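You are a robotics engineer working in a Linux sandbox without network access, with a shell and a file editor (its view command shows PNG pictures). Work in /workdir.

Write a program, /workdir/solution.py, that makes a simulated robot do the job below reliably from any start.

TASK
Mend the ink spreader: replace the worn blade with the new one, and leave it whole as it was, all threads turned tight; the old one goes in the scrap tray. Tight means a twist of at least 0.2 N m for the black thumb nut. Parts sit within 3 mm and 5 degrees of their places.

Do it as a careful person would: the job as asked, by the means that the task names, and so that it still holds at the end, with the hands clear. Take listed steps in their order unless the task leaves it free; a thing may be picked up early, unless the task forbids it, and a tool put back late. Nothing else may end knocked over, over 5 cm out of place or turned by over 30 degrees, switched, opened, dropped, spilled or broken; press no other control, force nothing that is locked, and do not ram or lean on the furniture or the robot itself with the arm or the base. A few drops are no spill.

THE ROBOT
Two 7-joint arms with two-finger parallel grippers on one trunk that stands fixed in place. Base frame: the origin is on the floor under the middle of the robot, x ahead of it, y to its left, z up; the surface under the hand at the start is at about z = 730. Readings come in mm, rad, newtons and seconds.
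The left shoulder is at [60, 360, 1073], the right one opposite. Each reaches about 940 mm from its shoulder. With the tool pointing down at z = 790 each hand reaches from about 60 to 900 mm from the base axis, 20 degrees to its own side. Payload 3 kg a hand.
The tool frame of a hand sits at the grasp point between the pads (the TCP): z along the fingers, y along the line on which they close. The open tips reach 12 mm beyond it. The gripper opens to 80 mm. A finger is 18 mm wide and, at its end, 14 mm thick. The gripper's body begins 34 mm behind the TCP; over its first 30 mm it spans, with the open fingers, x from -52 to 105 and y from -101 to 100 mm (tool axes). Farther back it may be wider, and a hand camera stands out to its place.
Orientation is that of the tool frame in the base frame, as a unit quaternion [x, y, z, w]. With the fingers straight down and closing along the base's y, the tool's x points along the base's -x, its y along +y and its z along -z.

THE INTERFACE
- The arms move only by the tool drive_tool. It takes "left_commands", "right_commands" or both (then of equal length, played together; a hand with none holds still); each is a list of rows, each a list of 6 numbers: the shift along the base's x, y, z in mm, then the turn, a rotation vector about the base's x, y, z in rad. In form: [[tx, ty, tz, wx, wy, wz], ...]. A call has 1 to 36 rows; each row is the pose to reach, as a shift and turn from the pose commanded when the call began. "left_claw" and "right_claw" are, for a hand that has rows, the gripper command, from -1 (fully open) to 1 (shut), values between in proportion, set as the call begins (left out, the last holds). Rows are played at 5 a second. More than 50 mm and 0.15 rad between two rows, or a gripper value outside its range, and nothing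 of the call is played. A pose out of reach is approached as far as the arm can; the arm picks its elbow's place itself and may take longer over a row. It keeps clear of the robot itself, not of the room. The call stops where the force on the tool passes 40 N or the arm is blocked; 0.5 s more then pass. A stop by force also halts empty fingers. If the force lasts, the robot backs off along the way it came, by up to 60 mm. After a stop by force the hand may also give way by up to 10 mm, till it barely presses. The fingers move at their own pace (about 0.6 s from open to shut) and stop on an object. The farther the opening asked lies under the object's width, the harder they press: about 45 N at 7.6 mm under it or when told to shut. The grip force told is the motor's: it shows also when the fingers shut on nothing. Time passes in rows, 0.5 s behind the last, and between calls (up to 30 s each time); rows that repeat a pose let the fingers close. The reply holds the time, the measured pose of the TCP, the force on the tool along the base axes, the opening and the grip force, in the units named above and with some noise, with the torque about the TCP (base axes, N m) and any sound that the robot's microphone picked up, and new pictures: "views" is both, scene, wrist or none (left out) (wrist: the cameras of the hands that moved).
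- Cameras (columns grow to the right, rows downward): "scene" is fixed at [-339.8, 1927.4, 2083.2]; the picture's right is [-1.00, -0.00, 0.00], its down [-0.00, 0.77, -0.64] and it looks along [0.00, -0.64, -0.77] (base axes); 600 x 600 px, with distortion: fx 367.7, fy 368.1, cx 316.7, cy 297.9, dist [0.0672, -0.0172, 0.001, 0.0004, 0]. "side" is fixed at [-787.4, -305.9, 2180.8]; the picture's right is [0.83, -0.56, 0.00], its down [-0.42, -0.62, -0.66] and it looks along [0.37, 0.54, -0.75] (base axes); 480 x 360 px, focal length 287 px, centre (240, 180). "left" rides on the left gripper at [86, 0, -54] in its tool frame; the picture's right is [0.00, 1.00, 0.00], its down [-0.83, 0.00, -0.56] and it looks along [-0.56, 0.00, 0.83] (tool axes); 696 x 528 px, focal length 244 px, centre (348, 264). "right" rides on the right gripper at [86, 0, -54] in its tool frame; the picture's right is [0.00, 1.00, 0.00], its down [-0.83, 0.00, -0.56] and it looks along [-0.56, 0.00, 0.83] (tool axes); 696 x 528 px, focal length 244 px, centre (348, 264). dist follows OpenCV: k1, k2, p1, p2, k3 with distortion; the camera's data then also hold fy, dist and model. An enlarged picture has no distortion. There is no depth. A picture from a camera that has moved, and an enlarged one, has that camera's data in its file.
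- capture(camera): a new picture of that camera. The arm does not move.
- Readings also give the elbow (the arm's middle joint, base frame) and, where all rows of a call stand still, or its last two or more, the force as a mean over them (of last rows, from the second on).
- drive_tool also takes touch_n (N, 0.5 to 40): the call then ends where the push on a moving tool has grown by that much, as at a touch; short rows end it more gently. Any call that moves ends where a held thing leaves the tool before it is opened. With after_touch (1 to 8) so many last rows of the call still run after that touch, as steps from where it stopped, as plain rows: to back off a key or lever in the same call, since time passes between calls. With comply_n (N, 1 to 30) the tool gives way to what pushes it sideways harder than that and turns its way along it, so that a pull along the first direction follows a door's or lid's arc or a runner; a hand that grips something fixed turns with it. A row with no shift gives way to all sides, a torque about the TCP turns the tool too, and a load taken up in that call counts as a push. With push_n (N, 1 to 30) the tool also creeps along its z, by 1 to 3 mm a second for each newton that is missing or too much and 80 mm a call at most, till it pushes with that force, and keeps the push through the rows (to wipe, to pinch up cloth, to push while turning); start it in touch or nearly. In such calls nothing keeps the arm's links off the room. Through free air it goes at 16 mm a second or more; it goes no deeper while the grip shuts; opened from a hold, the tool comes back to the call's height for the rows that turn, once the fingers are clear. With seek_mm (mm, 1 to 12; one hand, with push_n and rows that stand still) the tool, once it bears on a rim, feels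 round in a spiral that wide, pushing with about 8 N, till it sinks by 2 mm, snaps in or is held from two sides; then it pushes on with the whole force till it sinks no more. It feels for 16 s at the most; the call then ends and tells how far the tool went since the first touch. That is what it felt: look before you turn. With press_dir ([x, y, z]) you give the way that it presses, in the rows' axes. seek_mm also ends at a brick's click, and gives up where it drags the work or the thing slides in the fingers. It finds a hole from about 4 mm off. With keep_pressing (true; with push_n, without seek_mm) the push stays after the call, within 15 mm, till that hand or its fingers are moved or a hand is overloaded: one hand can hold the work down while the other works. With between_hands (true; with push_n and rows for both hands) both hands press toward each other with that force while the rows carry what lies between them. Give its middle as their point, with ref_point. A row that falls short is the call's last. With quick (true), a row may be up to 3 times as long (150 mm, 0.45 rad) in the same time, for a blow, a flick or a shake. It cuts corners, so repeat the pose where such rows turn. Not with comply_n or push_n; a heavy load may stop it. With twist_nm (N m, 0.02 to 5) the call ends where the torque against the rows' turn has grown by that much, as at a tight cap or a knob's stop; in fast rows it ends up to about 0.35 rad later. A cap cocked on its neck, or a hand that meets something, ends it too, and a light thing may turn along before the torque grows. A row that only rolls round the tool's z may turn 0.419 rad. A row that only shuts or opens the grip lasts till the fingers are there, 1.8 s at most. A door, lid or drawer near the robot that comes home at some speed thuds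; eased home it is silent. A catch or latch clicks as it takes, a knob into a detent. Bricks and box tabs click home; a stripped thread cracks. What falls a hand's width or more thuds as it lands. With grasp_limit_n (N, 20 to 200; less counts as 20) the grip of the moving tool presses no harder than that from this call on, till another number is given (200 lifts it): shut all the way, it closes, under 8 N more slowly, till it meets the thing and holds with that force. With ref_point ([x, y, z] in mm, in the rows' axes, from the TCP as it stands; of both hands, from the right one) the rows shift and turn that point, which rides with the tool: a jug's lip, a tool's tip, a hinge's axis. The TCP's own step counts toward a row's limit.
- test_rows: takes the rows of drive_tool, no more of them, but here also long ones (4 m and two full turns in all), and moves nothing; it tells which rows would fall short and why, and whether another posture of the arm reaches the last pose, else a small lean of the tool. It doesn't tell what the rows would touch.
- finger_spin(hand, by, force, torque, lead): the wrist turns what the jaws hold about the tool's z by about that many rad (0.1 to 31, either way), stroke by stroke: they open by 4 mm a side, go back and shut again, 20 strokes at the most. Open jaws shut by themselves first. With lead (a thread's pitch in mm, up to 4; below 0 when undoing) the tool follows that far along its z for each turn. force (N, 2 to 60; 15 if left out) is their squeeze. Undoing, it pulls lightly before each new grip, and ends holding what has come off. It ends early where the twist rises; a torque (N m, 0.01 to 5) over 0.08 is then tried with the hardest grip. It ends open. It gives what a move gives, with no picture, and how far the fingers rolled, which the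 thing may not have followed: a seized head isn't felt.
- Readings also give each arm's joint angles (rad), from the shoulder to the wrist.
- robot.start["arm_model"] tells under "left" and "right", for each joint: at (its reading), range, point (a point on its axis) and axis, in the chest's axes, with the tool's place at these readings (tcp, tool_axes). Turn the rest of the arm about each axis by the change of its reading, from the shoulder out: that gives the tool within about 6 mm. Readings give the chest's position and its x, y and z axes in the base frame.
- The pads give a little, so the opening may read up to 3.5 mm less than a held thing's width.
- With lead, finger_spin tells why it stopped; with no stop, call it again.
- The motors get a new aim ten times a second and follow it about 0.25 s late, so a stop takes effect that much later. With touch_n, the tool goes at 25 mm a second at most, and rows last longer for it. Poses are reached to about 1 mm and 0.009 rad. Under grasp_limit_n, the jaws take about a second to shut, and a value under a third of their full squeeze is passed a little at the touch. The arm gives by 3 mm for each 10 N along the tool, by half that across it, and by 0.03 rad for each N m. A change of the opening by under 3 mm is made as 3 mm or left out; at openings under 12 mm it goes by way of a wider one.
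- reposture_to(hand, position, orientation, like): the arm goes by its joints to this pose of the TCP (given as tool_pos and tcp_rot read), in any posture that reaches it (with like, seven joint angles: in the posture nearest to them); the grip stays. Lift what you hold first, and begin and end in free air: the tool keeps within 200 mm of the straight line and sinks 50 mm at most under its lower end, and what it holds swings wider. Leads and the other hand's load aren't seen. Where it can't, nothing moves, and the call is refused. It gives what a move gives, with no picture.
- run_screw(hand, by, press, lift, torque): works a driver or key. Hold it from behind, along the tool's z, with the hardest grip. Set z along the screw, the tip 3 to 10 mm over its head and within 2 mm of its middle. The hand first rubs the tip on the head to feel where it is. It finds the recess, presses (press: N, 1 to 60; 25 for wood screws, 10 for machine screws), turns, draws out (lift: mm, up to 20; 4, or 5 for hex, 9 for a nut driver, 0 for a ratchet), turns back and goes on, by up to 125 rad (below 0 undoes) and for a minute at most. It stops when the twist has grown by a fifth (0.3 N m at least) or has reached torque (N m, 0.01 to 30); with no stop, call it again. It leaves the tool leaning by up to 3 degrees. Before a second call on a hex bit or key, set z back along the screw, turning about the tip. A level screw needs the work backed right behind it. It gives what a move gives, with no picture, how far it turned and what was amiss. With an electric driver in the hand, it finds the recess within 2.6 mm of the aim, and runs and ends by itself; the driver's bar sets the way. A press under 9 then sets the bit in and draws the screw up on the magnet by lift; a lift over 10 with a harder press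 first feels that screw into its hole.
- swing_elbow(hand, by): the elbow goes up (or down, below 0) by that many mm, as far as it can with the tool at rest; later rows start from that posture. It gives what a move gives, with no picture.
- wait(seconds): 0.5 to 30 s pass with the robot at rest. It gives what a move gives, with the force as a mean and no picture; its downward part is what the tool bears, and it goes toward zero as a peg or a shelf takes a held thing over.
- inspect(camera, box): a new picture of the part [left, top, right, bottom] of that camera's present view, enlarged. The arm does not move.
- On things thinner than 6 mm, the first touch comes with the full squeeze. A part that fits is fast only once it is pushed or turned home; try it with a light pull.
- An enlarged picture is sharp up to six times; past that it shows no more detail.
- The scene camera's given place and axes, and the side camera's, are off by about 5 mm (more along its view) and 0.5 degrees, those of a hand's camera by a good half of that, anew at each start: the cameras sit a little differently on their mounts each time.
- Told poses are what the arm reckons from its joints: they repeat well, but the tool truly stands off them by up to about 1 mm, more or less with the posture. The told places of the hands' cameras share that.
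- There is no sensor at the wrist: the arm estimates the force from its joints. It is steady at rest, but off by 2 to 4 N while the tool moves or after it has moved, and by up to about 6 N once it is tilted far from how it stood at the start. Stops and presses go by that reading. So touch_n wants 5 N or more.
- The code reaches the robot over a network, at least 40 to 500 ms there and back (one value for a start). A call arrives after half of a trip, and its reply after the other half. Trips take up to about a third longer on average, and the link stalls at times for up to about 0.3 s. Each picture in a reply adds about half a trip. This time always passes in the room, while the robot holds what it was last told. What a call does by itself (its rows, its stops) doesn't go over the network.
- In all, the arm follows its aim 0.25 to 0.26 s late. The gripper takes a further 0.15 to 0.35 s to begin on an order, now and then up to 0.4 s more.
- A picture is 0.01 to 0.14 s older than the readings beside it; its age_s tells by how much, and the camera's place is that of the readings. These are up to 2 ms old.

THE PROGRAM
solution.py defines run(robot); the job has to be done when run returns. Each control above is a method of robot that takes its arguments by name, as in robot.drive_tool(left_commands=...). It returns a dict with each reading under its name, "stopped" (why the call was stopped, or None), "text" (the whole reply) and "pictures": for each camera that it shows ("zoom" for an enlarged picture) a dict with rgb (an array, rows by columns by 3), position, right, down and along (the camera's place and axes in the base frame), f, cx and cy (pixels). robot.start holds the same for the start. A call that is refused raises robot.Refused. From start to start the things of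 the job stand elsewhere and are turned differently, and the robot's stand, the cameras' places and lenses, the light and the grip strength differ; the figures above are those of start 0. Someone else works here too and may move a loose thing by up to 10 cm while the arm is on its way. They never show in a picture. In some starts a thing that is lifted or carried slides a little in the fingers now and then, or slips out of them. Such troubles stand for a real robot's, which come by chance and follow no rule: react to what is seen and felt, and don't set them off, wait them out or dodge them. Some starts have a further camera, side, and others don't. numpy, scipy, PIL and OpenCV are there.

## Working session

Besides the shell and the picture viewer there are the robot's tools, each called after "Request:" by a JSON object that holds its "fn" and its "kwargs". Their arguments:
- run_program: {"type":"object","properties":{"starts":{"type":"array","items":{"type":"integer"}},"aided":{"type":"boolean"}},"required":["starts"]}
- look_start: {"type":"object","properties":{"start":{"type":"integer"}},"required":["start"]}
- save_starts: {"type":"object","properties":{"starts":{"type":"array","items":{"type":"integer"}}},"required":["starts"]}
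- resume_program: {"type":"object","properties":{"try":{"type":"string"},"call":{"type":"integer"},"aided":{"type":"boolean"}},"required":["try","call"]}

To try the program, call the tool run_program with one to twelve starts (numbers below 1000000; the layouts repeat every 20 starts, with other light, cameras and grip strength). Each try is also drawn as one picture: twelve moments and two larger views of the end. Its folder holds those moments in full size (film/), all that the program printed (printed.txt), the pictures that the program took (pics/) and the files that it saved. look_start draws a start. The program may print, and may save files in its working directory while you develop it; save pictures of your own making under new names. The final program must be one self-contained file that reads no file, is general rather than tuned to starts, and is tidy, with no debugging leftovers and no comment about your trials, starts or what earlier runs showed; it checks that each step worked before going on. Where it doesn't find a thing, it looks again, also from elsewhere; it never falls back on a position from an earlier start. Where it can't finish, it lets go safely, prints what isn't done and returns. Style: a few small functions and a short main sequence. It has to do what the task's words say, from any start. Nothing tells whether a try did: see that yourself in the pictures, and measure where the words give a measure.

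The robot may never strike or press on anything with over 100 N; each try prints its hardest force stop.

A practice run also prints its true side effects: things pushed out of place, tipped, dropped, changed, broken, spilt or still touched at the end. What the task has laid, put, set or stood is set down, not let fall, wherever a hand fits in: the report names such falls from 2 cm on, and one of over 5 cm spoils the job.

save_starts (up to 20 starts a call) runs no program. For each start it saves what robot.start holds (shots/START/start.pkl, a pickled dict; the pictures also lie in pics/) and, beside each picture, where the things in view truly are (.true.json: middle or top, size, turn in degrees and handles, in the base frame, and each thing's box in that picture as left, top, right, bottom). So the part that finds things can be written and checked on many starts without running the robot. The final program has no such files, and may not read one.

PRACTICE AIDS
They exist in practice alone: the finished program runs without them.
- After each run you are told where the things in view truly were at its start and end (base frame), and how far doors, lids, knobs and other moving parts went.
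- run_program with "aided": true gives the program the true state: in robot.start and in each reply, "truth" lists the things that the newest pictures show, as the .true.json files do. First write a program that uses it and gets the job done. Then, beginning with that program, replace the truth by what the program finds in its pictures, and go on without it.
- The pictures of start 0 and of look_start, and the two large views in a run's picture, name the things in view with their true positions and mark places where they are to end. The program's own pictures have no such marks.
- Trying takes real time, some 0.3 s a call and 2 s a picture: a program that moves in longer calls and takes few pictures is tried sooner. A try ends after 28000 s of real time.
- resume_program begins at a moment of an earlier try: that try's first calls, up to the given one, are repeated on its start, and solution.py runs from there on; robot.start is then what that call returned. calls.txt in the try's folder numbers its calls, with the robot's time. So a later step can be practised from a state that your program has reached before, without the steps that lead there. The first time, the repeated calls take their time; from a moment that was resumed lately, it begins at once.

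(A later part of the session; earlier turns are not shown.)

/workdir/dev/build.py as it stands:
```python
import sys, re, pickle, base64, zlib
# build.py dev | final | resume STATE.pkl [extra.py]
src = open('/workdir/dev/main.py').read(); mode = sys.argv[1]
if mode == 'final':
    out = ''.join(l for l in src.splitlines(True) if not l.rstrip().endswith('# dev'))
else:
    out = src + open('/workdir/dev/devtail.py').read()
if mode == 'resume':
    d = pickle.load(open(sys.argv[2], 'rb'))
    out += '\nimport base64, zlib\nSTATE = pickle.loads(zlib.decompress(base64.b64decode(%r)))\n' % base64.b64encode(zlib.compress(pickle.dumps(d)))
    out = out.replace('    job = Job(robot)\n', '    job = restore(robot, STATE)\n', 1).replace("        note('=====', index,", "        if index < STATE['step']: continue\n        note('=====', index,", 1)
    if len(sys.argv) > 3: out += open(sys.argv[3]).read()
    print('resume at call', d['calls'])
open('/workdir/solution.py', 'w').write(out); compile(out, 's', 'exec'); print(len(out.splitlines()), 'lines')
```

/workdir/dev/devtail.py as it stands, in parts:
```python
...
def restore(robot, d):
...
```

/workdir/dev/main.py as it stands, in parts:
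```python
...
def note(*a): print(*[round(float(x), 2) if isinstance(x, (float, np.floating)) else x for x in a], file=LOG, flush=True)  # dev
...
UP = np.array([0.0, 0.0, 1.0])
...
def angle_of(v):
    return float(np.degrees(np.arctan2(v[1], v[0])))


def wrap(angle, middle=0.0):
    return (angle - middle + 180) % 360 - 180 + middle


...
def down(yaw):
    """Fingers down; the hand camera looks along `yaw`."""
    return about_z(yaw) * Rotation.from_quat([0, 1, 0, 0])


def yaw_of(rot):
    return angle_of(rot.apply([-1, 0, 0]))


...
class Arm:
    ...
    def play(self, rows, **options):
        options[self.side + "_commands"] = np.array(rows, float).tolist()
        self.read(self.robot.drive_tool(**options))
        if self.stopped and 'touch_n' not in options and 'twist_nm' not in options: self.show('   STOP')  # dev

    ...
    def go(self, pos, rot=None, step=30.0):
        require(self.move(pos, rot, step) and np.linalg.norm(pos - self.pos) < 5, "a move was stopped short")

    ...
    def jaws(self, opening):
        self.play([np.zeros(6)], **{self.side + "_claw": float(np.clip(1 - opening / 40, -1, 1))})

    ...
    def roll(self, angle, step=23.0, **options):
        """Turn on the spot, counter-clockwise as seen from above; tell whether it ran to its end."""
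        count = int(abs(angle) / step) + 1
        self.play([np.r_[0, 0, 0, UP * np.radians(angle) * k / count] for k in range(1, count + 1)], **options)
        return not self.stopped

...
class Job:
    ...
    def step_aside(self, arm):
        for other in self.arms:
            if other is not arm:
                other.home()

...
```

Request:
{"fn": "run_program", "kwargs": {"starts": [35,36,38,27,40,41,42,43,45,46,50,54]}}

```text
start 35: the program ran to its end; ended at 1302 s after 822 calls; force stops 0; side effects: none; picture: runs/021_start35/film.png
truly, at the start (base frame, mm): new blade middle [670.0, -245.0, 734.0], turned 1.0 degrees; long clamp bar middle [731.0, -10.0, 768.0], turned -90.0 degrees; black thumb nut middle [731.0, 55.0, 780.0], turned -90.0 degrees; black thumb nut middle [731.0, -10.0, 780.0], turned -90.0 degrees; black thumb nut middle [731.0, -75.0, 780.0], turned -90.0 degrees; worn blade middle [718.0, -10.0, 758.0], turned -90.0 degrees; blade scrap top [764.0, 280.0, 734.0], turned -67.0 degrees; scrap tray middle [764.0, 280.0, 742.0], turned -67.0 degrees; drop block middle [700.0, 440.0, 742.0], turned -100.0 degrees; red lock middle [595.0, 490.0, 740.0], turned -75.0 degrees; letter t block middle [805.0, 445.0, 742.0], turned 80.0 degrees; squeegee handle middle [765.0, -10.0, 760.0], turned -90.0 degrees; letter r block middle [595.0, 600.0, 742.0], turned -165.0 degrees
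truly, at the end (base frame, mm): new blade middle [718.0, -10.0, 758.0], turned -90.0 degrees; long clamp bar middle [731.0, -10.0, 768.0], turned -90.0 degrees; black thumb nut middle [731.0, 56.0, 780.0], turned -116.0 degrees; black thumb nut middle [731.0, -9.0, 780.0], turned -93.0 degrees; black thumb nut middle [731.0, -74.0, 780.0], turned -90.0 degrees; worn blade middle [764.0, 280.0, 738.0], turned 23.0 degrees; blade scrap top [765.0, 280.0, 734.0], turned -67.0 degrees; red lock middle [595.0, 490.0, 740.0], turned -75.0 degrees; letter r block middle [595.0, 600.0, 742.0], turned -165.0 degrees; red thumb nut middle [630.0, -585.0, 737.0], turned -90.0 degrees; drop block middle [700.0, 440.0, 742.0], turned -100.0 degrees; red thumb nut middle [695.0, -585.0, 737.0], turned -90.0 degrees; corner guide middle [645.0, -660.0, 738.0], turned 4.0 degrees
retry: screw_on the thumb nut is not where it should be
The blade is replaced and the three nuts are tight.

start 36: the program ran to its end; ended at 1261 s after 830 calls; force stops 0; side effects: none; picture: runs/021_start36/film.png
truly, at the start (base frame, mm): new blade middle [560.0, -214.0, 734.0], turned -161.0 degrees; long clamp bar middle [581.0, 40.0, 768.0], turned -90.0 degrees; black thumb nut middle [581.0, 105.0, 780.0], turned -90.0 degrees; black thumb nut middle [581.0, 40.0, 780.0], turned -90.0 degrees; black thumb nut middle [581.0, -25.0, 780.0], turned -90.0 degrees; worn blade middle [568.0, 40.0, 758.0], turned -90.0 degrees; blade scrap top [535.0, 291.0, 734.0], turned -111.0 degrees; scrap tray middle [535.0, 291.0, 742.0], turned -111.0 degrees; squeegee handle middle [615.0, 40.0, 760.0], turned -90.0 degrees; squeegee leaflet middle [905.0, 12.0, 863.0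], turned -93.0 degrees; drop block middle [550.0, 490.0, 742.0], turned -100.0 degrees; red lock middle [445.0, 540.0, 740.0], turned -75.0 degrees; letter t block middle [655.0, 495.0, 742.0], turned 80.0 degrees
truly, at the end (base frame, mm): new blade middle [568.0, 41.0, 758.0], turned -90.0 degrees; long clamp bar middle [581.0, 41.0, 768.0], turned -90.0 degrees; black thumb nut middle [580.0, 106.0, 780.0], turned -91.0 degrees; black thumb nut middle [581.0, 41.0, 780.0], turned -91.0 degrees; black thumb nut middle [581.0, -24.0, 780.0], turned -87.0 degrees; worn blade middle [535.0, 291.0, 738.0], turned -21.0 degrees; blade scrap top [536.0, 291.0, 734.0], turned -111.0 degrees; red lock middle [445.0, 540.0, 740.0], turned -75.0 degrees; red thumb nut middle [480.0, -535.0, 737.0], turned -90.0 degrees; drop block middle [550.0, 490.0, 742.0], turned -100.0 degrees; red thumb nut middle [545.0, -535.0, 737.0], turned -90.0 degrees; scrap tray middle [536.0, 291.0, 742.0], turned -111.0 degrees; corner guide middle [495.0, -610.0, 738.0], turned 4.0 degrees; letter r block middle [445.0, 650.0, 742.0], turned -165.0 degrees; corner guide middle [577.0, -610.0, 738.0], turned -85.0 degrees; letter t block middle [655.0, 495.0, 742.0], turned 80.0 degrees
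retry: fit_strip a move was stopped short
The blade is replaced and the three nuts are tight.

start 38: the program ran to its end; ended at 1280 s after 812 calls; force stops 0; side effects: none; picture: runs/021_start38/film.png
truly, at the start (base frame, mm): new blade middle [813.0, -259.0, 734.0], turned -98.0 degrees; long clamp bar middle [731.0, -10.0, 768.0], turned -90.0 degrees; black thumb nut middle [731.0, 55.0, 780.0], turned -90.0 degrees; black thumb nut middle [731.0, -10.0, 780.0], turned -90.0 degrees; black thumb nut middle [731.0, -75.0, 780.0], turned -90.0 degrees; worn blade middle [718.0, -10.0, 758.0], turned -90.0 degrees; blade scrap top [684.0, 239.0, 734.0], turned -108.0 degrees; scrap tray middle [684.0, 239.0, 742.0], turned -108.0 degrees; red thumb nut middle [630.0, -585.0, 737.0], turned -90.0 degrees; red thumb nut middle [695.0, -585.0, 737.0], turned -90.0 degrees; red lock middle [595.0, 490.0, 740.0], turned -75.0 degrees; drop block middle [700.0, 440.0, 742.0], turned -100.0 degrees; squeegee handle middle [765.0, -10.0, 760.0], turned -90.0 degrees; corner guide middle [645.0, -660.0, 738.0], turned 4.0 degrees
truly, at the end (base frame, mm): new blade middle [719.0, -10.0, 758.0], turned -90.0 degrees; long clamp bar middle [732.0, -10.0, 768.0], turned -90.0 degrees; black thumb nut middle [731.0, 55.0, 780.0], turned -95.0 degrees; black thumb nut middle [731.0, -10.0, 780.0], turned -96.0 degrees; black thumb nut middle [730.0, -75.0, 780.0], turned -91.0 degrees; worn blade middle [684.0, 239.0, 738.0], turned -18.0 degrees; blade scrap top [683.0, 239.0, 734.0], turned -108.0 degrees; red lock middle [595.0, 490.0, 740.0], turned -75.0 degrees; letter r block middle [595.0, 600.0, 742.0], turned -165.0 degrees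; red thumb nut middle [630.0, -585.0, 737.0], turned -90.0 degrees; drop block middle [700.0, 440.0, 742.0], turned -100.0 degrees; scrap tray middle [683.0, 239.0, 742.0], turned -108.0 degrees; red thumb nut middle [695.0, -585.0, 737.0], turned -90.0 degrees; corner guide middle [645.0, -660.0, 738.0], turned 4.0 degrees
retry: fit_strip the clamp bar is not where it should be
The blade is replaced and the three nuts are tight.

start 27: the program ran to its end; ended at 1477 s after 773 calls; force stops 0; side effects: none; picture: runs/021_start27/film.png
truly, at the start (base frame, mm): new blade middle [585.0, -196.0, 734.0], turned -6.0 degrees; long clamp bar middle [681.0, 40.0, 768.0], turned -90.0 degrees; black thumb nut middle [681.0, 105.0, 780.0], turned -90.0 degrees; black thumb nut middle [681.0, 40.0, 780.0], turned -90.0 degrees; black thumb nut middle [681.0, -25.0, 780.0], turned -90.0 degrees; worn blade middle [668.0, 40.0, 758.0], turned -90.0 degrees; blade scrap top [742.0, 346.0, 734.0], turned -75.0 degrees; scrap tray middle [742.0, 346.0, 742.0], turned -75.0 degrees; squeegee handle middle [715.0, 40.0, 760.0], turned -90.0 degrees; drop block middle [650.0, 490.0, 742.0], turned -100.0 degrees; letter t block middle [755.0, 495.0, 742.0], turned 80.0 degrees; red lock middle [545.0, 540.0, 740.0], turned -75.0 degrees
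truly, at the end (base frame, mm): new blade middle [668.0, 40.0, 758.0], turned -89.0 degrees; long clamp bar middle [681.0, 40.0, 768.0], turned -90.0 degrees; black thumb nut middle [681.0, 105.0, 780.0], turned -106.0 degrees; black thumb nut middle [681.0, 40.0, 780.0], turned 82.0 degrees; black thumb nut middle [681.0, -25.0, 780.0], turned -87.0 degrees; worn blade middle [740.0, 346.0, 738.0], turned 15.0 degrees; blade scrap top [742.0, 346.0, 734.0], turned -75.0 degrees; red lock middle [545.0, 540.0, 740.0], turned -75.0 degrees; red thumb nut middle [580.0, -535.0, 737.0], turned -90.0 degrees; drop block middle [650.0, 490.0, 742.0], turned -100.0 degrees; letter r block middle [545.0, 650.0, 742.0], turned -165.0 degrees; red thumb nut middle [645.0, -535.0, 737.0], turned -90.0 degrees; corner guide middle [595.0, -610.0, 738.0], turned 4.0 degrees; corner guide middle [677.0, -610.0, 738.0], turned -85.0 degrees
The blade is replaced and the three nuts are tight.

start 40: the program ran to its end; ended at 1236 s after 755 calls; force stops 0; side effects: none; picture: runs/021_start40/film.png
truly, at the start (base frame, mm): new blade middle [645.0, -108.0, 734.0], turned 14.0 degrees; long clamp bar middle [731.0, 90.0, 768.0], turned -90.0 degrees; black thumb nut middle [731.0, 155.0, 780.0], turned -90.0 degrees; black thumb nut middle [731.0, 90.0, 780.0], turned -90.0 degrees; black thumb nut middle [731.0, 25.0, 780.0], turned -90.0 degrees; worn blade middle [718.0, 90.0, 758.0], turned -90.0 degrees; blade scrap top [685.0, 309.0, 734.0], turned -86.0 degrees; scrap tray middle [685.0, 309.0, 742.0], turned -86.0 degrees; drop block middle [700.0, 540.0, 742.0], turned -100.0 degrees; squeegee handle middle [765.0, 90.0, 760.0],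 turned -90.0 degrees; red lock middle [595.0, 590.0, 740.0], turned -75.0 degrees; letter t block middle [805.0, 545.0, 742.0], turned 80.0 degrees; squeegee leaflet middle [974.0, 201.0, 863.0], turned -90.0 degrees
truly, at the end (base frame, mm): new blade middle [718.0, 90.0, 758.0], turned -90.0 degrees; long clamp bar middle [730.0, 91.0, 768.0], turned -90.0 degrees; black thumb nut middle [731.0, 155.0, 780.0], turned -87.0 degrees; black thumb nut middle [731.0, 90.0, 780.0], turned -87.0 degrees; black thumb nut middle [731.0, 25.0, 780.0], turned -86.0 degrees; worn blade middle [683.0, 309.0, 738.0], turned 4.0 degrees; blade scrap top [685.0, 309.0, 734.0], turned -86.0 degrees; red thumb nut middle [630.0, -485.0, 737.0], turned -90.0 degrees; red lock middle [595.0, 590.0, 740.0], turned -75.0 degrees; corner guide middle [645.0, -560.0, 738.0], turned 4.0 degrees; red thumb nut middle [695.0, -485.0, 737.0], turned -90.0 degrees; scrap tray middle [685.0, 309.0, 742.0], turned -86.0 degrees; drop block middle [700.0, 540.0, 742.0], turned -100.0 degrees; letter r block middle [595.0, 700.0, 742.0], turned -165.0 degrees; corner guide middle [727.0, -560.0, 738.0], turned -85.0 degrees
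The blade is replaced and the three nuts are tight.

start 41: the program ran to its end; ended at 1406 s after 782 calls; force stops 0; side effects: none; picture: runs/021_start41/film.png
truly, at the start (base frame, mm): new blade middle [628.0, -243.0, 734.0], turned -79.0 degrees; long clamp bar middle [731.0, -60.0, 768.0], turned -90.0 degrees; black thumb nut middle [731.0, 5.0, 780.0], turned -90.0 degrees; black thumb nut middle [731.0, -60.0, 780.0], turned -90.0 degrees; black thumb nut middle [731.0, -125.0, 780.0], turned -90.0 degrees; worn blade middle [718.0, -60.0, 758.0], turned -90.0 degrees; blade scrap top [698.0, 201.0, 734.0], turned -74.0 degrees; scrap tray middle [698.0, 201.0, 742.0], turned -74.0 degrees; drop block middle [700.0, 390.0, 742.0], turned -100.0 degrees; squeegee handle middle [765.0, -60.0, 760.0], turned -90.0 degrees; red lock middle [595.0, 440.0, 740.0], turned -75.0 degrees; letter t block middle [805.0, 395.0, 742.0], turned 80.0 degrees
truly, at the end (base frame, mm): new blade middle [719.0, -60.0, 758.0], turned -90.0 degrees; long clamp bar middle [731.0, -61.0, 768.0], turned -89.0 degrees; black thumb nut middle [730.0, 5.0, 780.0], turned -92.0 degrees; black thumb nut middle [731.0, -60.0, 780.0], turned -97.0 degrees; black thumb nut middle [731.0, -125.0, 780.0], turned -97.0 degrees; worn blade middle [698.0, 202.0, 738.0], turned 17.0 degrees; blade scrap top [697.0, 201.0, 734.0], turned -74.0 degrees; red lock middle [595.0, 440.0, 740.0], turned -75.0 degrees; letter r block middle [595.0, 550.0, 742.0], turned -165.0 degrees; drop block middle [700.0, 390.0, 742.0], turned -100.0 degrees; letter n block middle [590.0, 670.0, 742.0], turned -82.0 degrees; red thumb nut middle [630.0, -635.0, 737.0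], turned -90.0 degrees
The blade is replaced and the three nuts are tight.

start 42: the program ran to its end; ended at 1300 s after 790 calls; force stops 0; side effects: none; picture: runs/021_start42/film.png
truly, at the start (base frame, mm): new blade middle [594.0, -324.0, 734.0], turned 180.0 degrees; long clamp bar middle [681.0, -60.0, 768.0], turned -90.0 degrees; black thumb nut middle [681.0, 5.0, 780.0], turned -90.0 degrees; black thumb nut middle [681.0, -60.0, 780.0], turned -90.0 degrees; black thumb nut middle [681.0, -125.0, 780.0], turned -90.0 degrees; worn blade middle [668.0, -60.0, 758.0], turned -90.0 degrees; blade scrap top [822.0, 224.0, 734.0], turned -82.0 degrees; red thumb nut middle [580.0, -635.0, 737.0], turned -90.0 degrees; drop block middle [650.0, 390.0, 742.0], turned -100.0 degrees; scrap tray middle [822.0, 224.0, 742.0], turned -82.0 degrees; red thumb nut middle [645.0, -635.0, 737.0], turned -90.0 degrees; squeegee handle middle [715.0, -60.0, 760.0], turned -90.0 degrees; letter t block middle [755.0, 395.0, 742.0], turned 80.0 degrees; red lock middle [545.0, 440.0, 740.0], turned -75.0 degrees
truly, at the end (base frame, mm): new blade middle [668.0, -60.0, 758.0], turned -89.0 degrees; long clamp bar middle [681.0, -60.0, 768.0], turned -90.0 degrees; black thumb nut middle [680.0, 5.0, 780.0], turned -84.0 degrees; black thumb nut middle [681.0, -60.0, 780.0], turned -85.0 degrees; black thumb nut middle [682.0, -125.0, 780.0], turned -84.0 degrees; worn blade middle [819.0, 224.0, 738.0], turned 8.0 degrees; blade scrap top [822.0, 224.0, 734.0], turned -82.0 degrees; red lock middle [545.0, 440.0, 740.0], turned -75.0 degrees; letter r block middle [545.0, 550.0, 742.0], turned -165.0 degrees; drop block middle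 [650.0, 390.0, 742.0], turned -100.0 degrees; red thumb nut middle [580.0, -635.0, 737.0], turned -90.0 degrees; letter n block middle [540.0, 670.0, 742.0], turned -82.0 degrees; red thumb nut middle [645.0, -635.0, 737.0], turned -90.0 degrees
The blade is replaced and the three nuts are tight.

start 43: the program ran to its end; ended at 1381 s after 795 calls; force stops 0; side effects: none; picture: runs/021_start43/film.png
truly, at the start (base frame, mm): new blade middle [449.0, -154.0, 734.0], turned 105.0 degrees; long clamp bar middle [581.0, -60.0, 768.0], turned -90.0 degrees; black thumb nut middle [581.0, 5.0, 780.0], turned -90.0 degrees; black thumb nut middle [581.0, -60.0, 780.0], turned -90.0 degrees; black thumb nut middle [581.0, -125.0, 780.0], turned -90.0 degrees; worn blade middle [568.0, -60.0, 758.0], turned -90.0 degrees; blade scrap top [511.0, 208.0, 734.0], turned -86.0 degrees; scrap tray middle [511.0, 208.0, 742.0], turned -86.0 degrees; squeegee handle middle [615.0, -60.0, 760.0], turned -90.0 degrees; drop block middle [550.0, 390.0, 742.0], turned -100.0 degrees; letter t block middle [655.0, 395.0, 742.0], turned 80.0 degrees; squeegee leaflet middle [911.0, -23.0, 863.0], turned -86.0 degrees; red lock middle [445.0, 440.0, 740.0], turned -75.0 degrees
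truly, at the end (base frame, mm): new blade middle [567.0, -60.0, 758.0], turned -90.0 degrees; long clamp bar middle [581.0, -60.0, 768.0], turned 90.0 degrees; black thumb nut middle [580.0, 5.0, 780.0], turned -89.0 degrees; black thumb nut middle [581.0, -60.0, 780.0], turned -91.0 degrees; black thumb nut middle [582.0, -125.0, 780.0], turned -85.0 degrees; worn blade middle [510.0, 212.0, 738.0], turned 4.0 degrees; blade scrap top [510.0, 210.0, 734.0], turned -86.0 degrees; red lock middle [445.0, 440.0, 740.0], turned -75.0 degrees; letter r block middle [445.0, 550.0, 742.0], turned -165.0 degrees; drop block middle [550.0, 390.0, 742.0], turned -100.0 degrees; red thumb nut middle [480.0, -635.0, 737.0], turned -90.0 degrees; scrap tray middle [510.0, 210.0, 742.0], turned -86.0 degrees; letter n block middle [440.0, 670.0, 742.0], turned -82.0 degrees; letter t block middle [655.0, 395.0, 742.0], turned 80.0 degrees; red thumb nut middle [545.0, -635.0, 737.0], turned -90.0 degrees; corner guide middle [495.0, -710.0, 738.0], turned 4.0 degrees
The blade is replaced and the three nuts are tight.

start 45: the program ran to its end; ended at 1239 s after 772 calls; force stops 0; side effects: none; picture: runs/021_start45/film.png
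truly, at the start (base frame, mm): new blade middle [626.0, 176.0, 734.0], turned 70.0 degrees; long clamp bar middle [731.0, 90.0, 768.0], turned -90.0 degrees; black thumb nut middle [731.0, 155.0, 780.0], turned -90.0 degrees; black thumb nut middle [731.0, 90.0, 780.0], turned -90.0 degrees; black thumb nut middle [731.0, 25.0, 780.0], turned -90.0 degrees; worn blade middle [718.0, 90.0, 758.0], turned -90.0 degrees; blade scrap top [733.0, 380.0, 734.0], turned -101.0 degrees; scrap tray middle [733.0, 380.0, 742.0], turned -101.0 degrees; drop block middle [700.0, 540.0, 742.0], turned -100.0 degrees; red lock middle [595.0, 590.0, 740.0], turned -75.0 degrees; squeegee handle middle [765.0, 90.0, 760.0], turned -90.0 degrees; letter t block middle [805.0, 545.0, 742.0], turned 80.0 degrees
truly, at the end (base frame, mm): new blade middle [718.0, 90.0, 758.0], turned -90.0 degrees; long clamp bar middle [731.0, 90.0, 768.0], turned -90.0 degrees; black thumb nut middle [731.0, 155.0, 780.0], turned 70.0 degrees; black thumb nut middle [731.0, 90.0, 780.0], turned -93.0 degrees; black thumb nut middle [731.0, 25.0, 780.0], turned -88.0 degrees; worn blade middle [732.0, 380.0, 738.0], turned -11.0 degrees; blade scrap top [733.0, 379.0, 734.0], turned -101.0 degrees; red thumb nut middle [630.0, -485.0, 737.0], turned -90.0 degrees; red lock middle [595.0, 590.0, 740.0], turned -75.0 degrees; corner guide middle [645.0, -560.0, 738.0], turned 4.0 degrees; red thumb nut middle [695.0, -485.0, 737.0], turned -90.0 degrees; drop block middle [700.0, 540.0, 742.0], turned -100.0 degrees; scrap tray middle [733.0, 379.0, 742.0], turned -101.0 degrees; letter r block middle [595.0, 700.0, 742.0], turned -165.0 degrees; corner guide middle [727.0, -560.0, 738.0], turned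 -85.0 degrees
The blade is replaced and the three nuts are tight.

start 46: the program ran to its end; ended at 1472 s after 786 calls; force stops 0; side effects: none; picture: runs/021_start46/film.png
truly, at the start (base frame, mm): new blade middle [635.0, -201.0, 734.0], turned -180.0 degrees; long clamp bar middle [731.0, 40.0, 768.0], turned -90.0 degrees; black thumb nut middle [731.0, 105.0, 780.0], turned -90.0 degrees; black thumb nut middle [731.0, 40.0, 780.0], turned -90.0 degrees; black thumb nut middle [731.0, -25.0, 780.0], turned -90.0 degrees; worn blade middle [718.0, 40.0, 758.0], turned -90.0 degrees; blade scrap top [667.0, 286.0, 734.0], turned -83.0 degrees; scrap tray middle [667.0, 286.0, 742.0], turned -83.0 degrees; red lock middle [595.0, 540.0, 740.0], turned -75.0 degrees; drop block middle [700.0, 490.0, 742.0], turned -100.0 degrees; squeegee handle middle [765.0, 40.0, 760.0], turned -90.0 degrees
truly, at the end (base frame, mm): new blade middle [718.0, 40.0, 758.0], turned -90.0 degrees; long clamp bar middle [731.0, 40.0, 768.0], turned -90.0 degrees; black thumb nut middle [731.0, 105.0, 780.0], turned -94.0 degrees; black thumb nut middle [731.0, 40.0, 780.0], turned -115.0 degrees; black thumb nut middle [731.0, -25.0, 780.0], turned -92.0 degrees; worn blade middle [669.0, 285.0, 738.0], turned 7.0 degrees; blade scrap top [667.0, 285.0, 734.0], turned -83.0 degrees; red lock middle [595.0, 540.0, 740.0], turned -75.0 degrees; red thumb nut middle [630.0, -535.0, 737.0], turned -90.0 degrees; letter r block middle [595.0, 650.0, 742.0], turned -165.0 degrees; scrap tray middle [667.0, 285.0, 742.0], turned -83.0 degrees; drop block middle [700.0, 490.0, 742.0], turned -100.0 degrees; corner guide middle [645.0, -610.0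, 738.0], turned 4.0 degrees; red thumb nut middle [695.0, -535.0, 737.0], turned -90.0 degrees
retry: screw_on the thumb nut is not where it should be
The blade is replaced and the three nuts are tight.

start 50: the program ran to its end; ended at 837 s after 486 calls; force stops 0; side effects: none; picture: runs/021_start50/film.png
truly, at the start (base frame, mm): new blade middle [467.0, 20.0, 734.0], turned 86.0 degrees; long clamp bar middle [581.0, -10.0, 768.0], turned -90.0 degrees; black thumb nut middle [581.0, 55.0, 780.0], turned -90.0 degrees; black thumb nut middle [581.0, -10.0, 780.0], turned -90.0 degrees; black thumb nut middle [581.0, -75.0, 780.0], turned -90.0 degrees; worn blade middle [568.0, -10.0, 758.0], turned -90.0 degrees; blade scrap top [629.0, 277.0, 734.0], turned -102.0 degrees; scrap tray middle [629.0, 277.0, 742.0], turned -102.0 degrees; drop block middle [550.0, 440.0, 742.0], turned -100.0 degrees; squeegee handle middle [615.0, -10.0, 760.0], turned -90.0 degrees; squeegee leaflet middle [868.0, -101.0, 863.0], turned -98.0 degrees; letter t block middle [655.0, 445.0, 742.0], turned 80.0 degrees; red lock middle [445.0, 490.0, 740.0], turned -75.0 degrees
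truly, at the end (base frame, mm): new blade middle [466.0, 20.0, 734.0], turned 86.0 degrees; long clamp bar middle [458.0, -169.0, 735.0], turned -180.0 degrees; black thumb nut middle [511.0, 97.0, 737.0], turned -17.0 degrees; black thumb nut middle [400.0, -32.0, 737.0], turned -94.0 degrees; black thumb nut middle [503.0, -100.0, 737.0], turned -94.0 degrees; worn blade middle [630.0, 278.0, 738.0], turned -11.0 degrees; blade scrap top [628.0, 277.0, 734.0], turned -102.0 degrees; red lock middle [445.0, 490.0, 740.0], turned -75.0 degrees; drop block middle [550.0, 440.0, 742.0], turned -100.0 degrees; letter r block middle [445.0, 600.0, 742.0], turned -165.0 degrees; red thumb nut middle [480.0, -585.0, 737.0], turned -90.0 degrees; red thumb nut middle [545.0, -585.0, 737.0], turned -90.0 degrees; letter t block middle [655.0, 445.0, 742.0], turned 80.0 degrees; corner guide middle [495.0, -660.0, 738.0], turned 4.0 degrees; scrap tray middle [628.0, 277.0, 742.0], turned -102.0 degrees; corner guide middle [577.0, -660.0, 738.0], turned -85.0 degrees
retry: fit_strip a move was stopped short
retry: fit_strip a move was stopped short
retry: fit_strip a move was stopped short
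retry: fit_strip a move was stopped short
retry: fit_strip a move was stopped short
Stopped while fitting the new blade: a move was stopped short. Not done: fitting the new blade; fitting the clamp bar; screwing nut 1 on; screwing nut 3 on; screwing nut 2 on

start 54: the program ran to its end; ended at 1528 s after 799 calls; force stops 0; side effects: none; picture: runs/021_start54/film.png
truly, at the start (base frame, mm): new blade middle [604.0, -4.0, 734.0], turned 107.0 degrees; long clamp bar middle [731.0, 90.0, 768.0], turned -90.0 degrees; black thumb nut middle [731.0, 155.0, 780.0], turned -90.0 degrees; black thumb nut middle [731.0, 90.0, 780.0], turned -90.0 degrees; black thumb nut middle [731.0, 25.0, 780.0], turned -90.0 degrees; worn blade middle [718.0, 90.0, 758.0], turned -90.0 degrees; blade scrap top [715.0, 334.0, 734.0], turned -80.0 degrees; scrap tray middle [715.0, 334.0, 742.0], turned -80.0 degrees; red thumb nut middle [630.0, -485.0, 737.0], turned -90.0 degrees; drop block middle [700.0, 540.0, 742.0], turned -100.0 degrees; red lock middle [595.0, 590.0, 740.0], turned -75.0 degrees; red thumb nut middle [695.0, -485.0, 737.0], turned -90.0 degrees; squeegee handle middle [765.0, 90.0, 760.0], turned -90.0 degrees
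truly, at the end (base frame, mm): new blade middle [718.0, 90.0, 758.0], turned -90.0 degrees; long clamp bar middle [730.0, 91.0, 768.0], turned -90.0 degrees; black thumb nut middle [730.0, 156.0, 780.0], turned -99.0 degrees; black thumb nut middle [731.0, 91.0, 780.0], turned -94.0 degrees; black thumb nut middle [731.0, 26.0, 780.0], turned -90.0 degrees; worn blade middle [713.0, 333.0, 738.0], turned 9.0 degrees; blade scrap top [715.0, 334.0, 734.0], turned -80.0 degrees; red thumb nut middle [630.0, -485.0, 737.0], turned -90.0 degrees; corner guide middle [645.0, -560.0, 738.0], turned 4.0 degrees; red thumb nut middle [695.0, -485.0, 737.0], turned -90.0 degrees; drop block middle [700.0, 540.0, 742.0], turned -100.0 degrees; scrap tray middle [715.0, 334.0, 742.0], turned -80.0 degrees; letter r block middle [595.0, 700.0, 742.0], turned -165.0 degrees; corner guide middle [727.0, -560.0, 738.0], turned -85.0 degrees
The blade is replaced and the three nuts are tight.
```

```bash
cd /workdir; python3 dev/sum.py 021 | grep -v "seat error\|nut bottom\|  spins\|  grip"
```

```text
## 021_start27
  scores {'ring': [0.8, 0.81, 0.82, 0.82, 0.83], 'hole': [0.04, 0.7, 0.72, 0.74, 0.79], 'stud': [0.42, 0.42, 0.43, 0.43, 0.44]}
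## 021_start35
  scores {'ring': [0.07, 0.74, 0.81, 0.81, 0.82], 'hole': [0.03, 0.7, 0.72, 0.73, 0.76], 'stud': [0.37, 0.4, 0.4, 0.41, 0.41]}
   TROUBLE the thumb nut is not where it should be
## 021_start36
  scores {'ring': [0.72, 0.73, 0.8, 0.81, 0.81], 'hole': [0.02, 0.02, 0.59, 0.64, 0.66], 'stud': [0.39, 0.41, 0.42, 0.43, 0.44]}
   STOP r t 562.1 [ 560.2 -214.6  817.9] yaw 18.5 w 39.4 0.0 F [-1.2 -0.8 -0.2] Tz -0.18 q [0.1 0.2 2.3 0.1] stopped in row 4 (right hand): the held thing left the tool
   TROUBLE a move was stopped short
## 021_start38
  scores {'ring': [0.72, 0.74, 0.78, 0.81, 0.81], 'hole': [0.02, 0.03, 0.07, 0.08, 0.66], 'stud': [0.36, 0.37, 0.38, 0.38, 0.39]}
   TROUBLE the clamp bar is not where it should be
## 021_start40
  scores {'ring': [0.79, 0.81, 0.83, 0.83, 0.83], 'hole': [0.07, 0.68, 0.69, 0.69, 0.74], 'stud': [0.4, 0.4, 0.42, 0.43, 0.43]}
## 021_start41
  scores {'ring': [0.54, 0.71, 0.74, 0.78, 0.8], 'hole': [0.02, 0.68, 0.69, 0.72, 0.75], 'stud': [0.37, 0.4, 0.42, 0.44, 0.45]}
## 021_start42
  scores {'ring': [0.77, 0.77, 0.8, 0.8, 0.81], 'hole': [0.09, 0.61, 0.65, 0.7, 0.71], 'stud': [0.36, 0.37, 0.4, 0.42, 0.46]}
## 021_start43
  scores {'ring': [0.81, 0.81, 0.82, 0.83, 0.83], 'hole': [0.06, 0.7, 0.75, 0.77, 0.78], 'stud': [0.38, 0.39, 0.39, 0.46, 0.47]}
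## 021_start45
  scores {'ring': [0.59, 0.69, 0.73, 0.77, 0.81], 'hole': [0.05, 0.66, 0.67, 0.7, 0.73], 'stud': [0.39, 0.42, 0.42, 0.43, 0.43]}
## 021_start46
  scores {'ring': [0.07, 0.53, 0.69, 0.71, 0.76], 'hole': [0.03, 0.66, 0.68, 0.71, 0.75], 'stud': [0.38, 0.4, 0.4, 0.42, 0.45]}
   TROUBLE the thumb nut is not where it should be
## 021_start50
  scores {'ring': [0.81, 0.83, 0.84, 0.84, 0.84], 'hole': [0.1, 0.1, 0.1, 0.1, 0.11], 'stud': [0.43, 0.44, 0.46, 0.47, 0.48]}
   STOP r t 609.8 [467.3  19.  818.2] yaw 265.2 w 12.0 0.1 F [ 2.   0.1 -1.2] Tz -0.06 q [-0.3  1.1  2.1 -3.2] stopped in row 1 (right hand): the held thing left the tool
   TROUBLE a move was stopped short
   TROUBLE a move was stopped short
   TROUBLE a move was stopped short
   TROUBLE a move was stopped short
   TROUBLE a move was stopped short
## 021_start54
  scores {'ring': [0.45, 0.71, 0.76, 0.81, 0.81], 'hole': [0.02, 0.64, 0.64, 0.73, 0.74], 'stud': [0.42, 0.42, 0.42, 0.43, 0.44]}
```

```bash
cd /workdir; grep -A60 "===== 8" runs/021_start50/log.txt | cut -c1-200 | grep -v "match.*stud" | head -42; echo; echo 27; sed -n '/===== 12/,$p' runs/021_start27/log.txt | grep "stroke\|bottom\|measure" | cut -c1-170| sed 's/stopped in row/row/'; echo 45;  sed -n '/===== 11/,/===== 12/p' runs/021_start45/log.txt | grep "stroke\|bottom\|measure" | cut -c1-170 | sed 's/stopped in row/row/'
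```

```text
===== 8 fitting the new blade calls 273
    oblong 43 new blade [466.03  20.41 739.  ] 85.5 0.92
    match 44 hole_outline [478.99  19.39 739.  ] [1.93 3.93] 0.1 
    match 45 hole_outline [453.07  21.43 739.  ] [1.5  0.03] 0.88 
   studs [-0.36  0.16  0.  ] [-0.44 -0.    0.  ] 0.14
    match 55 hole_outline [458.17  86.23 739.1 ] [ 0.93 -0.82] 0.81 
    match 56 hole_outline [453.07  21.43 739.1 ] [ 1.25 -0.61] 0.89 
    match 57 hole_outline [447.97 -43.37 739.1 ] [ 1.49 -0.58] 0.91 
   measure new blade [ 1.21 -0.74 -0.02] [ 0.26 -0.02 -0.02] 0.09
    settle 7 [0.55 0.28 0.  ] [-0.17 -0.32  0.03]
  at grip r t 599.4 [467.2  19.7 745.1] yaw 265.7 w 63.9 0.0 F [ 1.3 -0.9 -1.1] Tz 0.01 q [-0.2  1.   2.  -3.1]  
    match 58 hole_outline [459.13  85.51 739.1 ] [0.1 0. ] 0.8 
    match 59 hole_outline [454.29  20.69 739.1 ] [0.17 0.23] 0.87 
    match 60 hole_outline [449.45 -44.13 739.1 ] [0.23 0.54] 0.92 
   measure new blade [ 0.14  0.09 -0.03] [ 0.03 -0.   -0.03] 0.12
  lifted r t 607.9 [466.8  19.7 775.3] yaw 265.5 w 49.5 38.9 F [ 1.  -0.1 -3.1] Tz -0.13 q [-0.3  1.   2.1 -3.2]  
   STOP r t 609.8 [467.3  19.  818.2] yaw 265.2 w 12.0 0.1 F [ 2.   0.1 -1.2] Tz -0.06 q [-0.3  1.1  2.1 -3.2] stopped in row 1 (right hand): the held thing left the tool 
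TROUBLE a move was stopped short
    oblong 62 new blade [464.3   21.42 739.  ] 86.0 0.93
    match 63 hole_outline [477.27  20.51 739.  ] [ 3.43 -0.33] 0.1 
    match 64 hole_outline [451.33  22.33 739.  ] [ 1.27 -0.63] 0.87 
   studs [ 0.4  -0.16  0.  ] [0.07 0.   0.  ] 0.13
TROUBLE a move was stopped short
    oblong 75 new blade [464.3   21.42 739.  ] 86.5 0.92
    match 76 hole_outline [477.28  20.63 739.  ] [ 4.04 -2.71] 0.1 
    match 77 hole_outline [451.33  22.21 739.  ] [ 1.6  -0.37] 0.88 
   studs [-0.01  0.14  0.  ] [-0.03 -0.    0.  ] 0.04
TROUBLE a move was stopped short
    oblong 88 new blade [464.3   21.42 739.  ] 86.0 0.92
    match 89 hole_outline [477.27  20.51 739.  ] [-0.7  -4.46] 0.1 
    match 90 hole_outline [451.33  22.33 739.  ] [ 1.76 -0.63] 0.87 
   studs [-0.1  -0.04  0.  ] [-0.03 -0.    0.  ] 0.03
TROUBLE a move was stopped short
    oblong 101 new blade [464.3   21.42 739.  ] 86.5 0.92
    match 102 hole_outline [477.28  20.63 739.  ] [-2.37 -0.17] 0.11 
    match 103 hole_outline [451.33  22.21 739.  ] [ 1.47 -0.27] 0.88 
   studs [ 0.06 -0.05  0.  ] [-0.01 -0.    0.  ] 0.08
TROUBLE a move was stopped short

27
   measure thumb nut [0.2  0.23 0.  ] [0. 0. 0.] 0.0
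   measure thumb nut [ 0.   -0.14  0.  ] [0. 0. 0.] 0.0
   measure thumb nut [-0.24 -0.37  0.  ] [-0. -0. -0.] 0.0
   nut bottom over tip [ 0.07 -0.21 -0.7 ]
  stroke 5.20 l t 1326.2 [681.6  40.1 793.1] yaw -125.1 w 26.0 43.6 F [-0.8  1.5  5.4] Tz 0.16 q [ 0.   0.5  1.5 -1.4]  
  stroke 4.76 l t 1338.1 [681.5  40.1 793.2] yaw -124.7 w 26.2 44.3 F [-2.5  0.5  4.6] Tz 0.16 q [ 0.1  0.5  1.5 -1.4]  
  stroke 4.31 l t 1349.9 [681.6  40.3 792.7] yaw -125.1 w 26.5 44.6 F [-3.2  2.6  6.1] Tz -0.1 q [ 0.1  0.5  1.5 -1.4]  
   measure thumb nut [0.5  0.07 0.  ] [0. 0. 0.] 0.0
  stroke 3.87 l t 1380.4 [681.1  40.2 789.9] yaw -125.2 w 26.2 43.8 F [-0.2  2.1 -0.9] Tz 0.12 q [ 0.1  0.5  1.5 -1.4]  
  stroke 3.42 l t 1387.9 [680.8  40.1 790.5] yaw -125.3 w 26.5 43.4 F [-1.8  0.4 -1.5] Tz 0.06 q [ 0.1  0.5  1.5 -1.4]  
  stroke 2.98 l t 1395.3 [681.4  40.  790. ] yaw -125.2 w 26.8 43.9 F [-2.   0.2 -1.2] Tz 0.0 q [ 0.1  0.5  1.5 -1.4]  
  stroke 2.53 l t 1402.9 [681.2  40.  790.3] yaw -124.7 w 26.0 44.3 F [ 0.4  1.6 -0.9] Tz 0.22 q [ 0.1  0.5  1.5 -1.4]  
  stroke 2.09 l t 1410.3 [681.2  39.9 790.2] yaw -125.1 w 26.5 43.8 F [-1.6 -0.9 -0.8] Tz -0.04 q [ 0.1  0.5  1.5 -1.4]  
  stroke 1.64 l t 1417.9 [681.   40.3 789.5] yaw -125.0 w 26.5 43.6 F [ 1.4  0.5 -1.5] Tz 0.08 q [ 0.1  0.5  1.5 -1.4]  
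  stroke 1.20 l t 1425.3 [681.3  40.3 789.8] yaw -125.2 w 26.0 43.3 F [-0.7  0.2 -1.4] Tz 0.15 q [ 0.1  0.5  1.5 -1.4]  
  stroke 0.75 l t 1432.6 [681.2  40.  790.1] yaw -125.5 w 26.5 44.0 F [-3.3  1.4 -0.5] Tz 0.15 q [ 0.1  0.5  1.5 -1.4]  
  stroke 0.31 l t 1444.3 [681.   39.9 790. ] yaw -108.6 w 26.5 44.4 F [ 2.2  0.9 -2.4] Tz -0.06 q [ 0.1  0.4  1.5 -1.2] row 25 (left hand): the torque grew by 
  stroke 0.00 l t 1457.1 [681.1  39.8 789.8] yaw -24.2 w 26.0 43.8 F [ 2.6  0.2 -0.8] Tz 0.7 q [0.3 0.2 1.6 0.2]  
  stroke 0.00 l t 1463.6 [681.1  40.  789.6] yaw 33.8 w 26.0 44.3 F [ 1.1  0.8 -0.7] Tz 0.06 q [ 0.5 -0.   1.6  1. ] row 3 (left hand): the torque grew by the 
   measure thumb nut [-0.37 -0.33  0.  ] [0. 0. 0.] 0.0
45
   measure thumb nut [0.12 0.06 0.  ] [0. 0. 0.] 0.0
   measure thumb nut [ 0.2 -0.1  0. ] [0. 0. 0.] 0.0
   measure thumb nut [-0.23 -0.13  0.  ] [-0. -0.  0.] 0.0
   nut bottom over tip [ 0.15  0.24 -1.  ]
  stroke 5.20 l t 940.3 [730.7 154.6 793.1] yaw -125.2 w 26.2 48.6 F [-2.1 -1.4  5.5] Tz 0.05 q [-0.1  0.4  1.5 -1.6]  
  stroke 4.75 l t 950.5 [731.  155.1 792.5] yaw -125.0 w 26.6 49.4 F [-0.8  0.2  4.7] Tz -0.09 q [-0.1  0.4  1.5 -1.6]  
  stroke 4.31 l t 960.9 [731.  154.5 792.6] yaw -125.0 w 25.9 49.2 F [-2.7  0.4  6.8] Tz -0.1 q [-0.   0.4  1.5 -1.6]  
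   measure thumb nut [0.76 0.03 0.  ] [0. 0. 0.] 0.0
  stroke 3.87 l t 980.5 [730.7 154.4 790.3] yaw -125.0 w 26.2 48.9 F [ 0.2 -1.5  0.8] Tz 0.01 q [-0.   0.4  1.5 -1.6]  
  stroke 3.42 l t 987.0 [731.  154.2 790.6] yaw -125.0 w 26.6 49.1 F [ 0.6 -1.2  2.6] Tz -0.1 q [-0.   0.4  1.5 -1.6]  
  stroke 2.98 l t 994.1 [730.6 154.5 790. ] yaw -125.1 w 26.2 48.8 F [-0.3 -1.7 -0.4] Tz -0.09 q [-0.   0.4  1.5 -1.6]  
  stroke 2.53 l t 1001.1 [731.  154.7 790.3] yaw -125.4 w 26.2 48.5 F [-0.5 -1.5  0. ] Tz -0.08 q [-0.   0.4  1.5 -1.6]  
  stroke 2.09 l t 1007.4 [730.7 154.5 790.7] yaw -125.4 w 26.6 48.7 F [-3.5 -0.4  3.2] Tz -0.07 q [-0.   0.4  1.5 -1.6]  
  stroke 1.64 l t 1013.5 [730.8 154.3 790.3] yaw -125.0 w 26.2 49.5 F [ 0.1 -2.6 -0.3] Tz -0.06 q [-0.   0.4  1.5 -1.6]  
  stroke 1.20 l t 1019.7 [730.9 154.6 790.6] yaw -125.1 w 26.2 49.3 F [ 1.  -2.4  1.6] Tz -0.11 q [-0.   0.4  1.5 -1.6]  
  stroke 0.75 l t 1026.2 [731.4 154.8 790.3] yaw -125.0 w 26.6 48.6 F [-1.3 -1.  -0.6] Tz -0.06 q [-0.   0.4  1.5 -1.6]  
  stroke 0.31 l t 1037.4 [731.1 154.6 789.8] yaw -106.5 w 25.9 48.8 F [-0.9 -0.5  0.7] Tz -0.11 q [ 0.   0.4  1.5 -1.3] row 25 (left hand): the torque grew by 
  stroke 0.00 l t 1048.7 [731.6 154.9 790.3] yaw -24.6 w 26.2 49.2 F [-1.1 -1.3  0.7] Tz 0.19 q [ 0.2  0.1  1.5 -0.1]  
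  stroke 0.00 l t 1054.4 [731.4 154.7 790.4] yaw 23.2 w 25.9 49.2 F [-0.6 -0.6  1.3] Tz 0.08 q [ 0.3 -0.1  1.5  0.7] row 6 (left hand): the torque grew by the 
   measure thumb nut [1.13 0.23 0.  ] [0. 0. 0.] 0.0
```

```bash
cd /workdir; for s in 020_start30 021_start35 021_start46 020_start20 021_start38; do grep -B4 -A3 TROUBLE runs/$s/log.txt | grep "match\|lifted\|   nut\|   bar" | cut -c1-110; echo; done; cat > dev/x_yaw.py <<'EOF'

def _run(robot):
    job = restore(robot, STATE)
    for arm in job.arms[::-1]:
        job.step_aside(arm); arm.jaws(60)
        for x, y in ([(400, 20), (465, 20), (450, -150), (440, -330), (600, -300), (600, 0), (600, 170), (700, -200), (700, 60)] if arm.sign < 0 else [(465, -20), (450, -150), (600, -170)]):
            p = np.array([x, y, 830.]); az = angle_of(p - arm.shoulder); out = []
            for d in (-1, 1):
                arm.go(p, down(az - 45 * arm.sign))
                arm.roll(d * arm.sign * -130, step=7.5)
                res = []
                for a in range(10):
                    want = -45 * arm.sign + az - d * arm.sign * (140 + 10 * a)
                    t0 = arm.reply['t']
                    arm.play([np.r_[(p - arm.pos) * k, UP * np.radians(wrap(want - arm.yaw)) * k] for k in (.5, 1, 1)])
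                    err, ey = np.linalg.norm(p - arm.pos), wrap(yaw_of(arm.rot) - want); tilt = np.degrees(np.arccos(-arm.rot.apply([0, 0, 1])[2]))
                    if err > 2 or abs(ey) > 2 or tilt > 1.5 or arm.stopped: res.append((round(err, 1), round(ey, 1), round(tilt, 1), arm.stopped, np.round(arm.reply[arm.side + '_joint angles'], 1))); break
                out.append((d * (130 + 10 * a + (10 if not res else 0)), res))
                arm.roll(d * arm.sign * 150, step=7.5)
            note(arm.side, x, y, 'az', round(az), out)
EOF
python3 dev/build.py resume runs/021_start50/state03.pkl dev/x_yaw.py
```

```text
   nut 86 [ 501.  -101.5  745.6] 0.25
    match 89 stud_outline [580.84 -75.43 779.4 ] [-0.07 -0.06] 0.37 [0.35, 0.34, 0.42]
    match 90 ring_outline [ 501.  -101.5  745.6] [6.82 5.43] 0.04 
   nut 92 [ 496.  -177.5  745.6] 0.28
    match 95 stud_outline [580.77 -75.49 779.4 ] [ 0.07 -0.13] 0.36 [0.33, 0.31, 0.43]

   nut 92 [651.5  81.5 745. ] 0.28
    match 95 stud_outline [730.52  55.23 778.8 ] [-0.4   0.33] 0.41 [0.43, 0.35, 0.43]
    match 96 ring_outline [651.5  81.5 745. ] [ 6.62 -4.05] 0.07 
   nut 98 [601.5 106.5 745. ] 0.28
    match 101 stud_outline [730.12  55.56 778.8 ] [ 0.07 -0.03] 0.4 [0.38, 0.41, 0.41]

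   nut 92 [651.  131.5 744.4] 0.27
    match 95 stud_outline [730.13 106.05 778.2 ] [-0.23  0.13] 0.4 [0.4, 0.39, 0.41]
    match 96 ring_outline [651.  131.5 744.4] [ 7.18 -0.88] 0.07 
   nut 98 [579.  173.5 744.4] 0.27
    match 101 stud_outline [729.9  106.18 778.2 ] [0.13 0.13] 0.4 [0.44, 0.3, 0.47]

    match 77 hole_outline [593.   25.  740.4] [-7.3  7.3] 0.06 
    match 78 hole_outline [593.   90.  740.4] [-6.45  3.65] 0.15 
    match 79 hole_outline [593.  155.  740.4] [-4.58  0.96] 0.19 
   bar 81 Row(middle=array([573. , 145. , 740.4]), along=array([0.03, 1.  , 0.  ])) 1.21
    match 84 stud_outline [730.83  26.18 779.4 ] [0.17 0.07] 0.46 [0.47, 0.43, 0.48]
    match 87 stud_outline [730.9   91.18 779.4 ] [0.   0.13] 0.51 [0.51, 0.51, 0.51]

    match 74 hole_outline [591.5 -72.5 740.4] [-3.3   4.73] 0.02 
    match 75 hole_outline [591.5  -7.5 740.4] [ 6.15 -0.67] 0.08 
    match 76 hole_outline [591.5  57.5 740.4] [6.85 3.65] 0.07 
   bar 78 Row(middle=array([617. ,  84.5, 740.4]), along=array([-0.01,  1.  ,  0.  ])) 0.71
    match 81 stud_outline [730.98 -73.38 779.4 ] [-0.13 -0.14] 0.38 [0.39, 0.39, 0.37]
    match 84 stud_outline [731.11  -8.38 779.4 ] [-0.17 -0.1 ] 0.48 [0.51, 0.42, 0.5]

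resume at call 49
990 lines
```

Request:
{"fn": "resume_program", "kwargs": {"try": "021_start50", "call": 49}}

```text
start 50: the program ran to its end; ended at 651 s after 274 calls; force stops 0; side effects: none; picture: runs/022_start50/film.png
truly, at the start (base frame, mm): new blade middle [467.0, 20.0, 734.0], turned 86.0 degrees; long clamp bar middle [581.0, -10.0, 768.0], turned -90.0 degrees; black thumb nut middle [581.0, 55.0, 780.0], turned -90.0 degrees; black thumb nut middle [581.0, -10.0, 780.0], turned -90.0 degrees; black thumb nut middle [581.0, -75.0, 780.0], turned -90.0 degrees; worn blade middle [568.0, -10.0, 758.0], turned -90.0 degrees; blade scrap top [629.0, 277.0, 734.0], turned -102.0 degrees; scrap tray middle [629.0, 277.0, 742.0], turned -102.0 degrees; drop block middle [550.0, 440.0, 742.0], turned -100.0 degrees; squeegee handle middle [615.0, -10.0, 760.0], turned -90.0 degrees; squeegee leaflet middle [868.0, -101.0, 863.0], turned -98.0 degrees; letter t block middle [655.0, 445.0, 742.0], turned 80.0 degrees; red lock middle [445.0, 490.0, 740.0], turned -75.0 degrees
truly, at the end (base frame, mm): new blade middle [467.0, 20.0, 734.0], turned 86.0 degrees; long clamp bar middle [581.0, -10.0, 768.0], turned -90.0 degrees; black thumb nut middle [581.0, 55.0, 780.0], turned -90.0 degrees; black thumb nut middle [581.0, -10.0, 780.0], turned -90.0 degrees; black thumb nut middle [581.0, -75.0, 780.0], turned -90.0 degrees; worn blade middle [568.0, -10.0, 758.0], turned -90.0 degrees; blade scrap top [629.0, 277.0, 734.0], turned -102.0 degrees; squeegee handle middle [615.0, -10.0, 760.0], turned -90.0 degrees; squeegee leaflet middle [868.0, -101.0, 863.0], turned -98.0 degrees; red thumb nut middle [480.0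, -585.0, 737.0], turned -90.0 degrees; red thumb nut middle [545.0, -585.0, 737.0], turned -90.0 degrees; corner guide middle [495.0, -660.0, 738.0], turned 4.0 degrees; corner guide middle [577.0, -660.0, 738.0], turned -85.0 degrees; short clamp bar middle [680.0, -585.0, 735.0], turned 1.0 degrees
```

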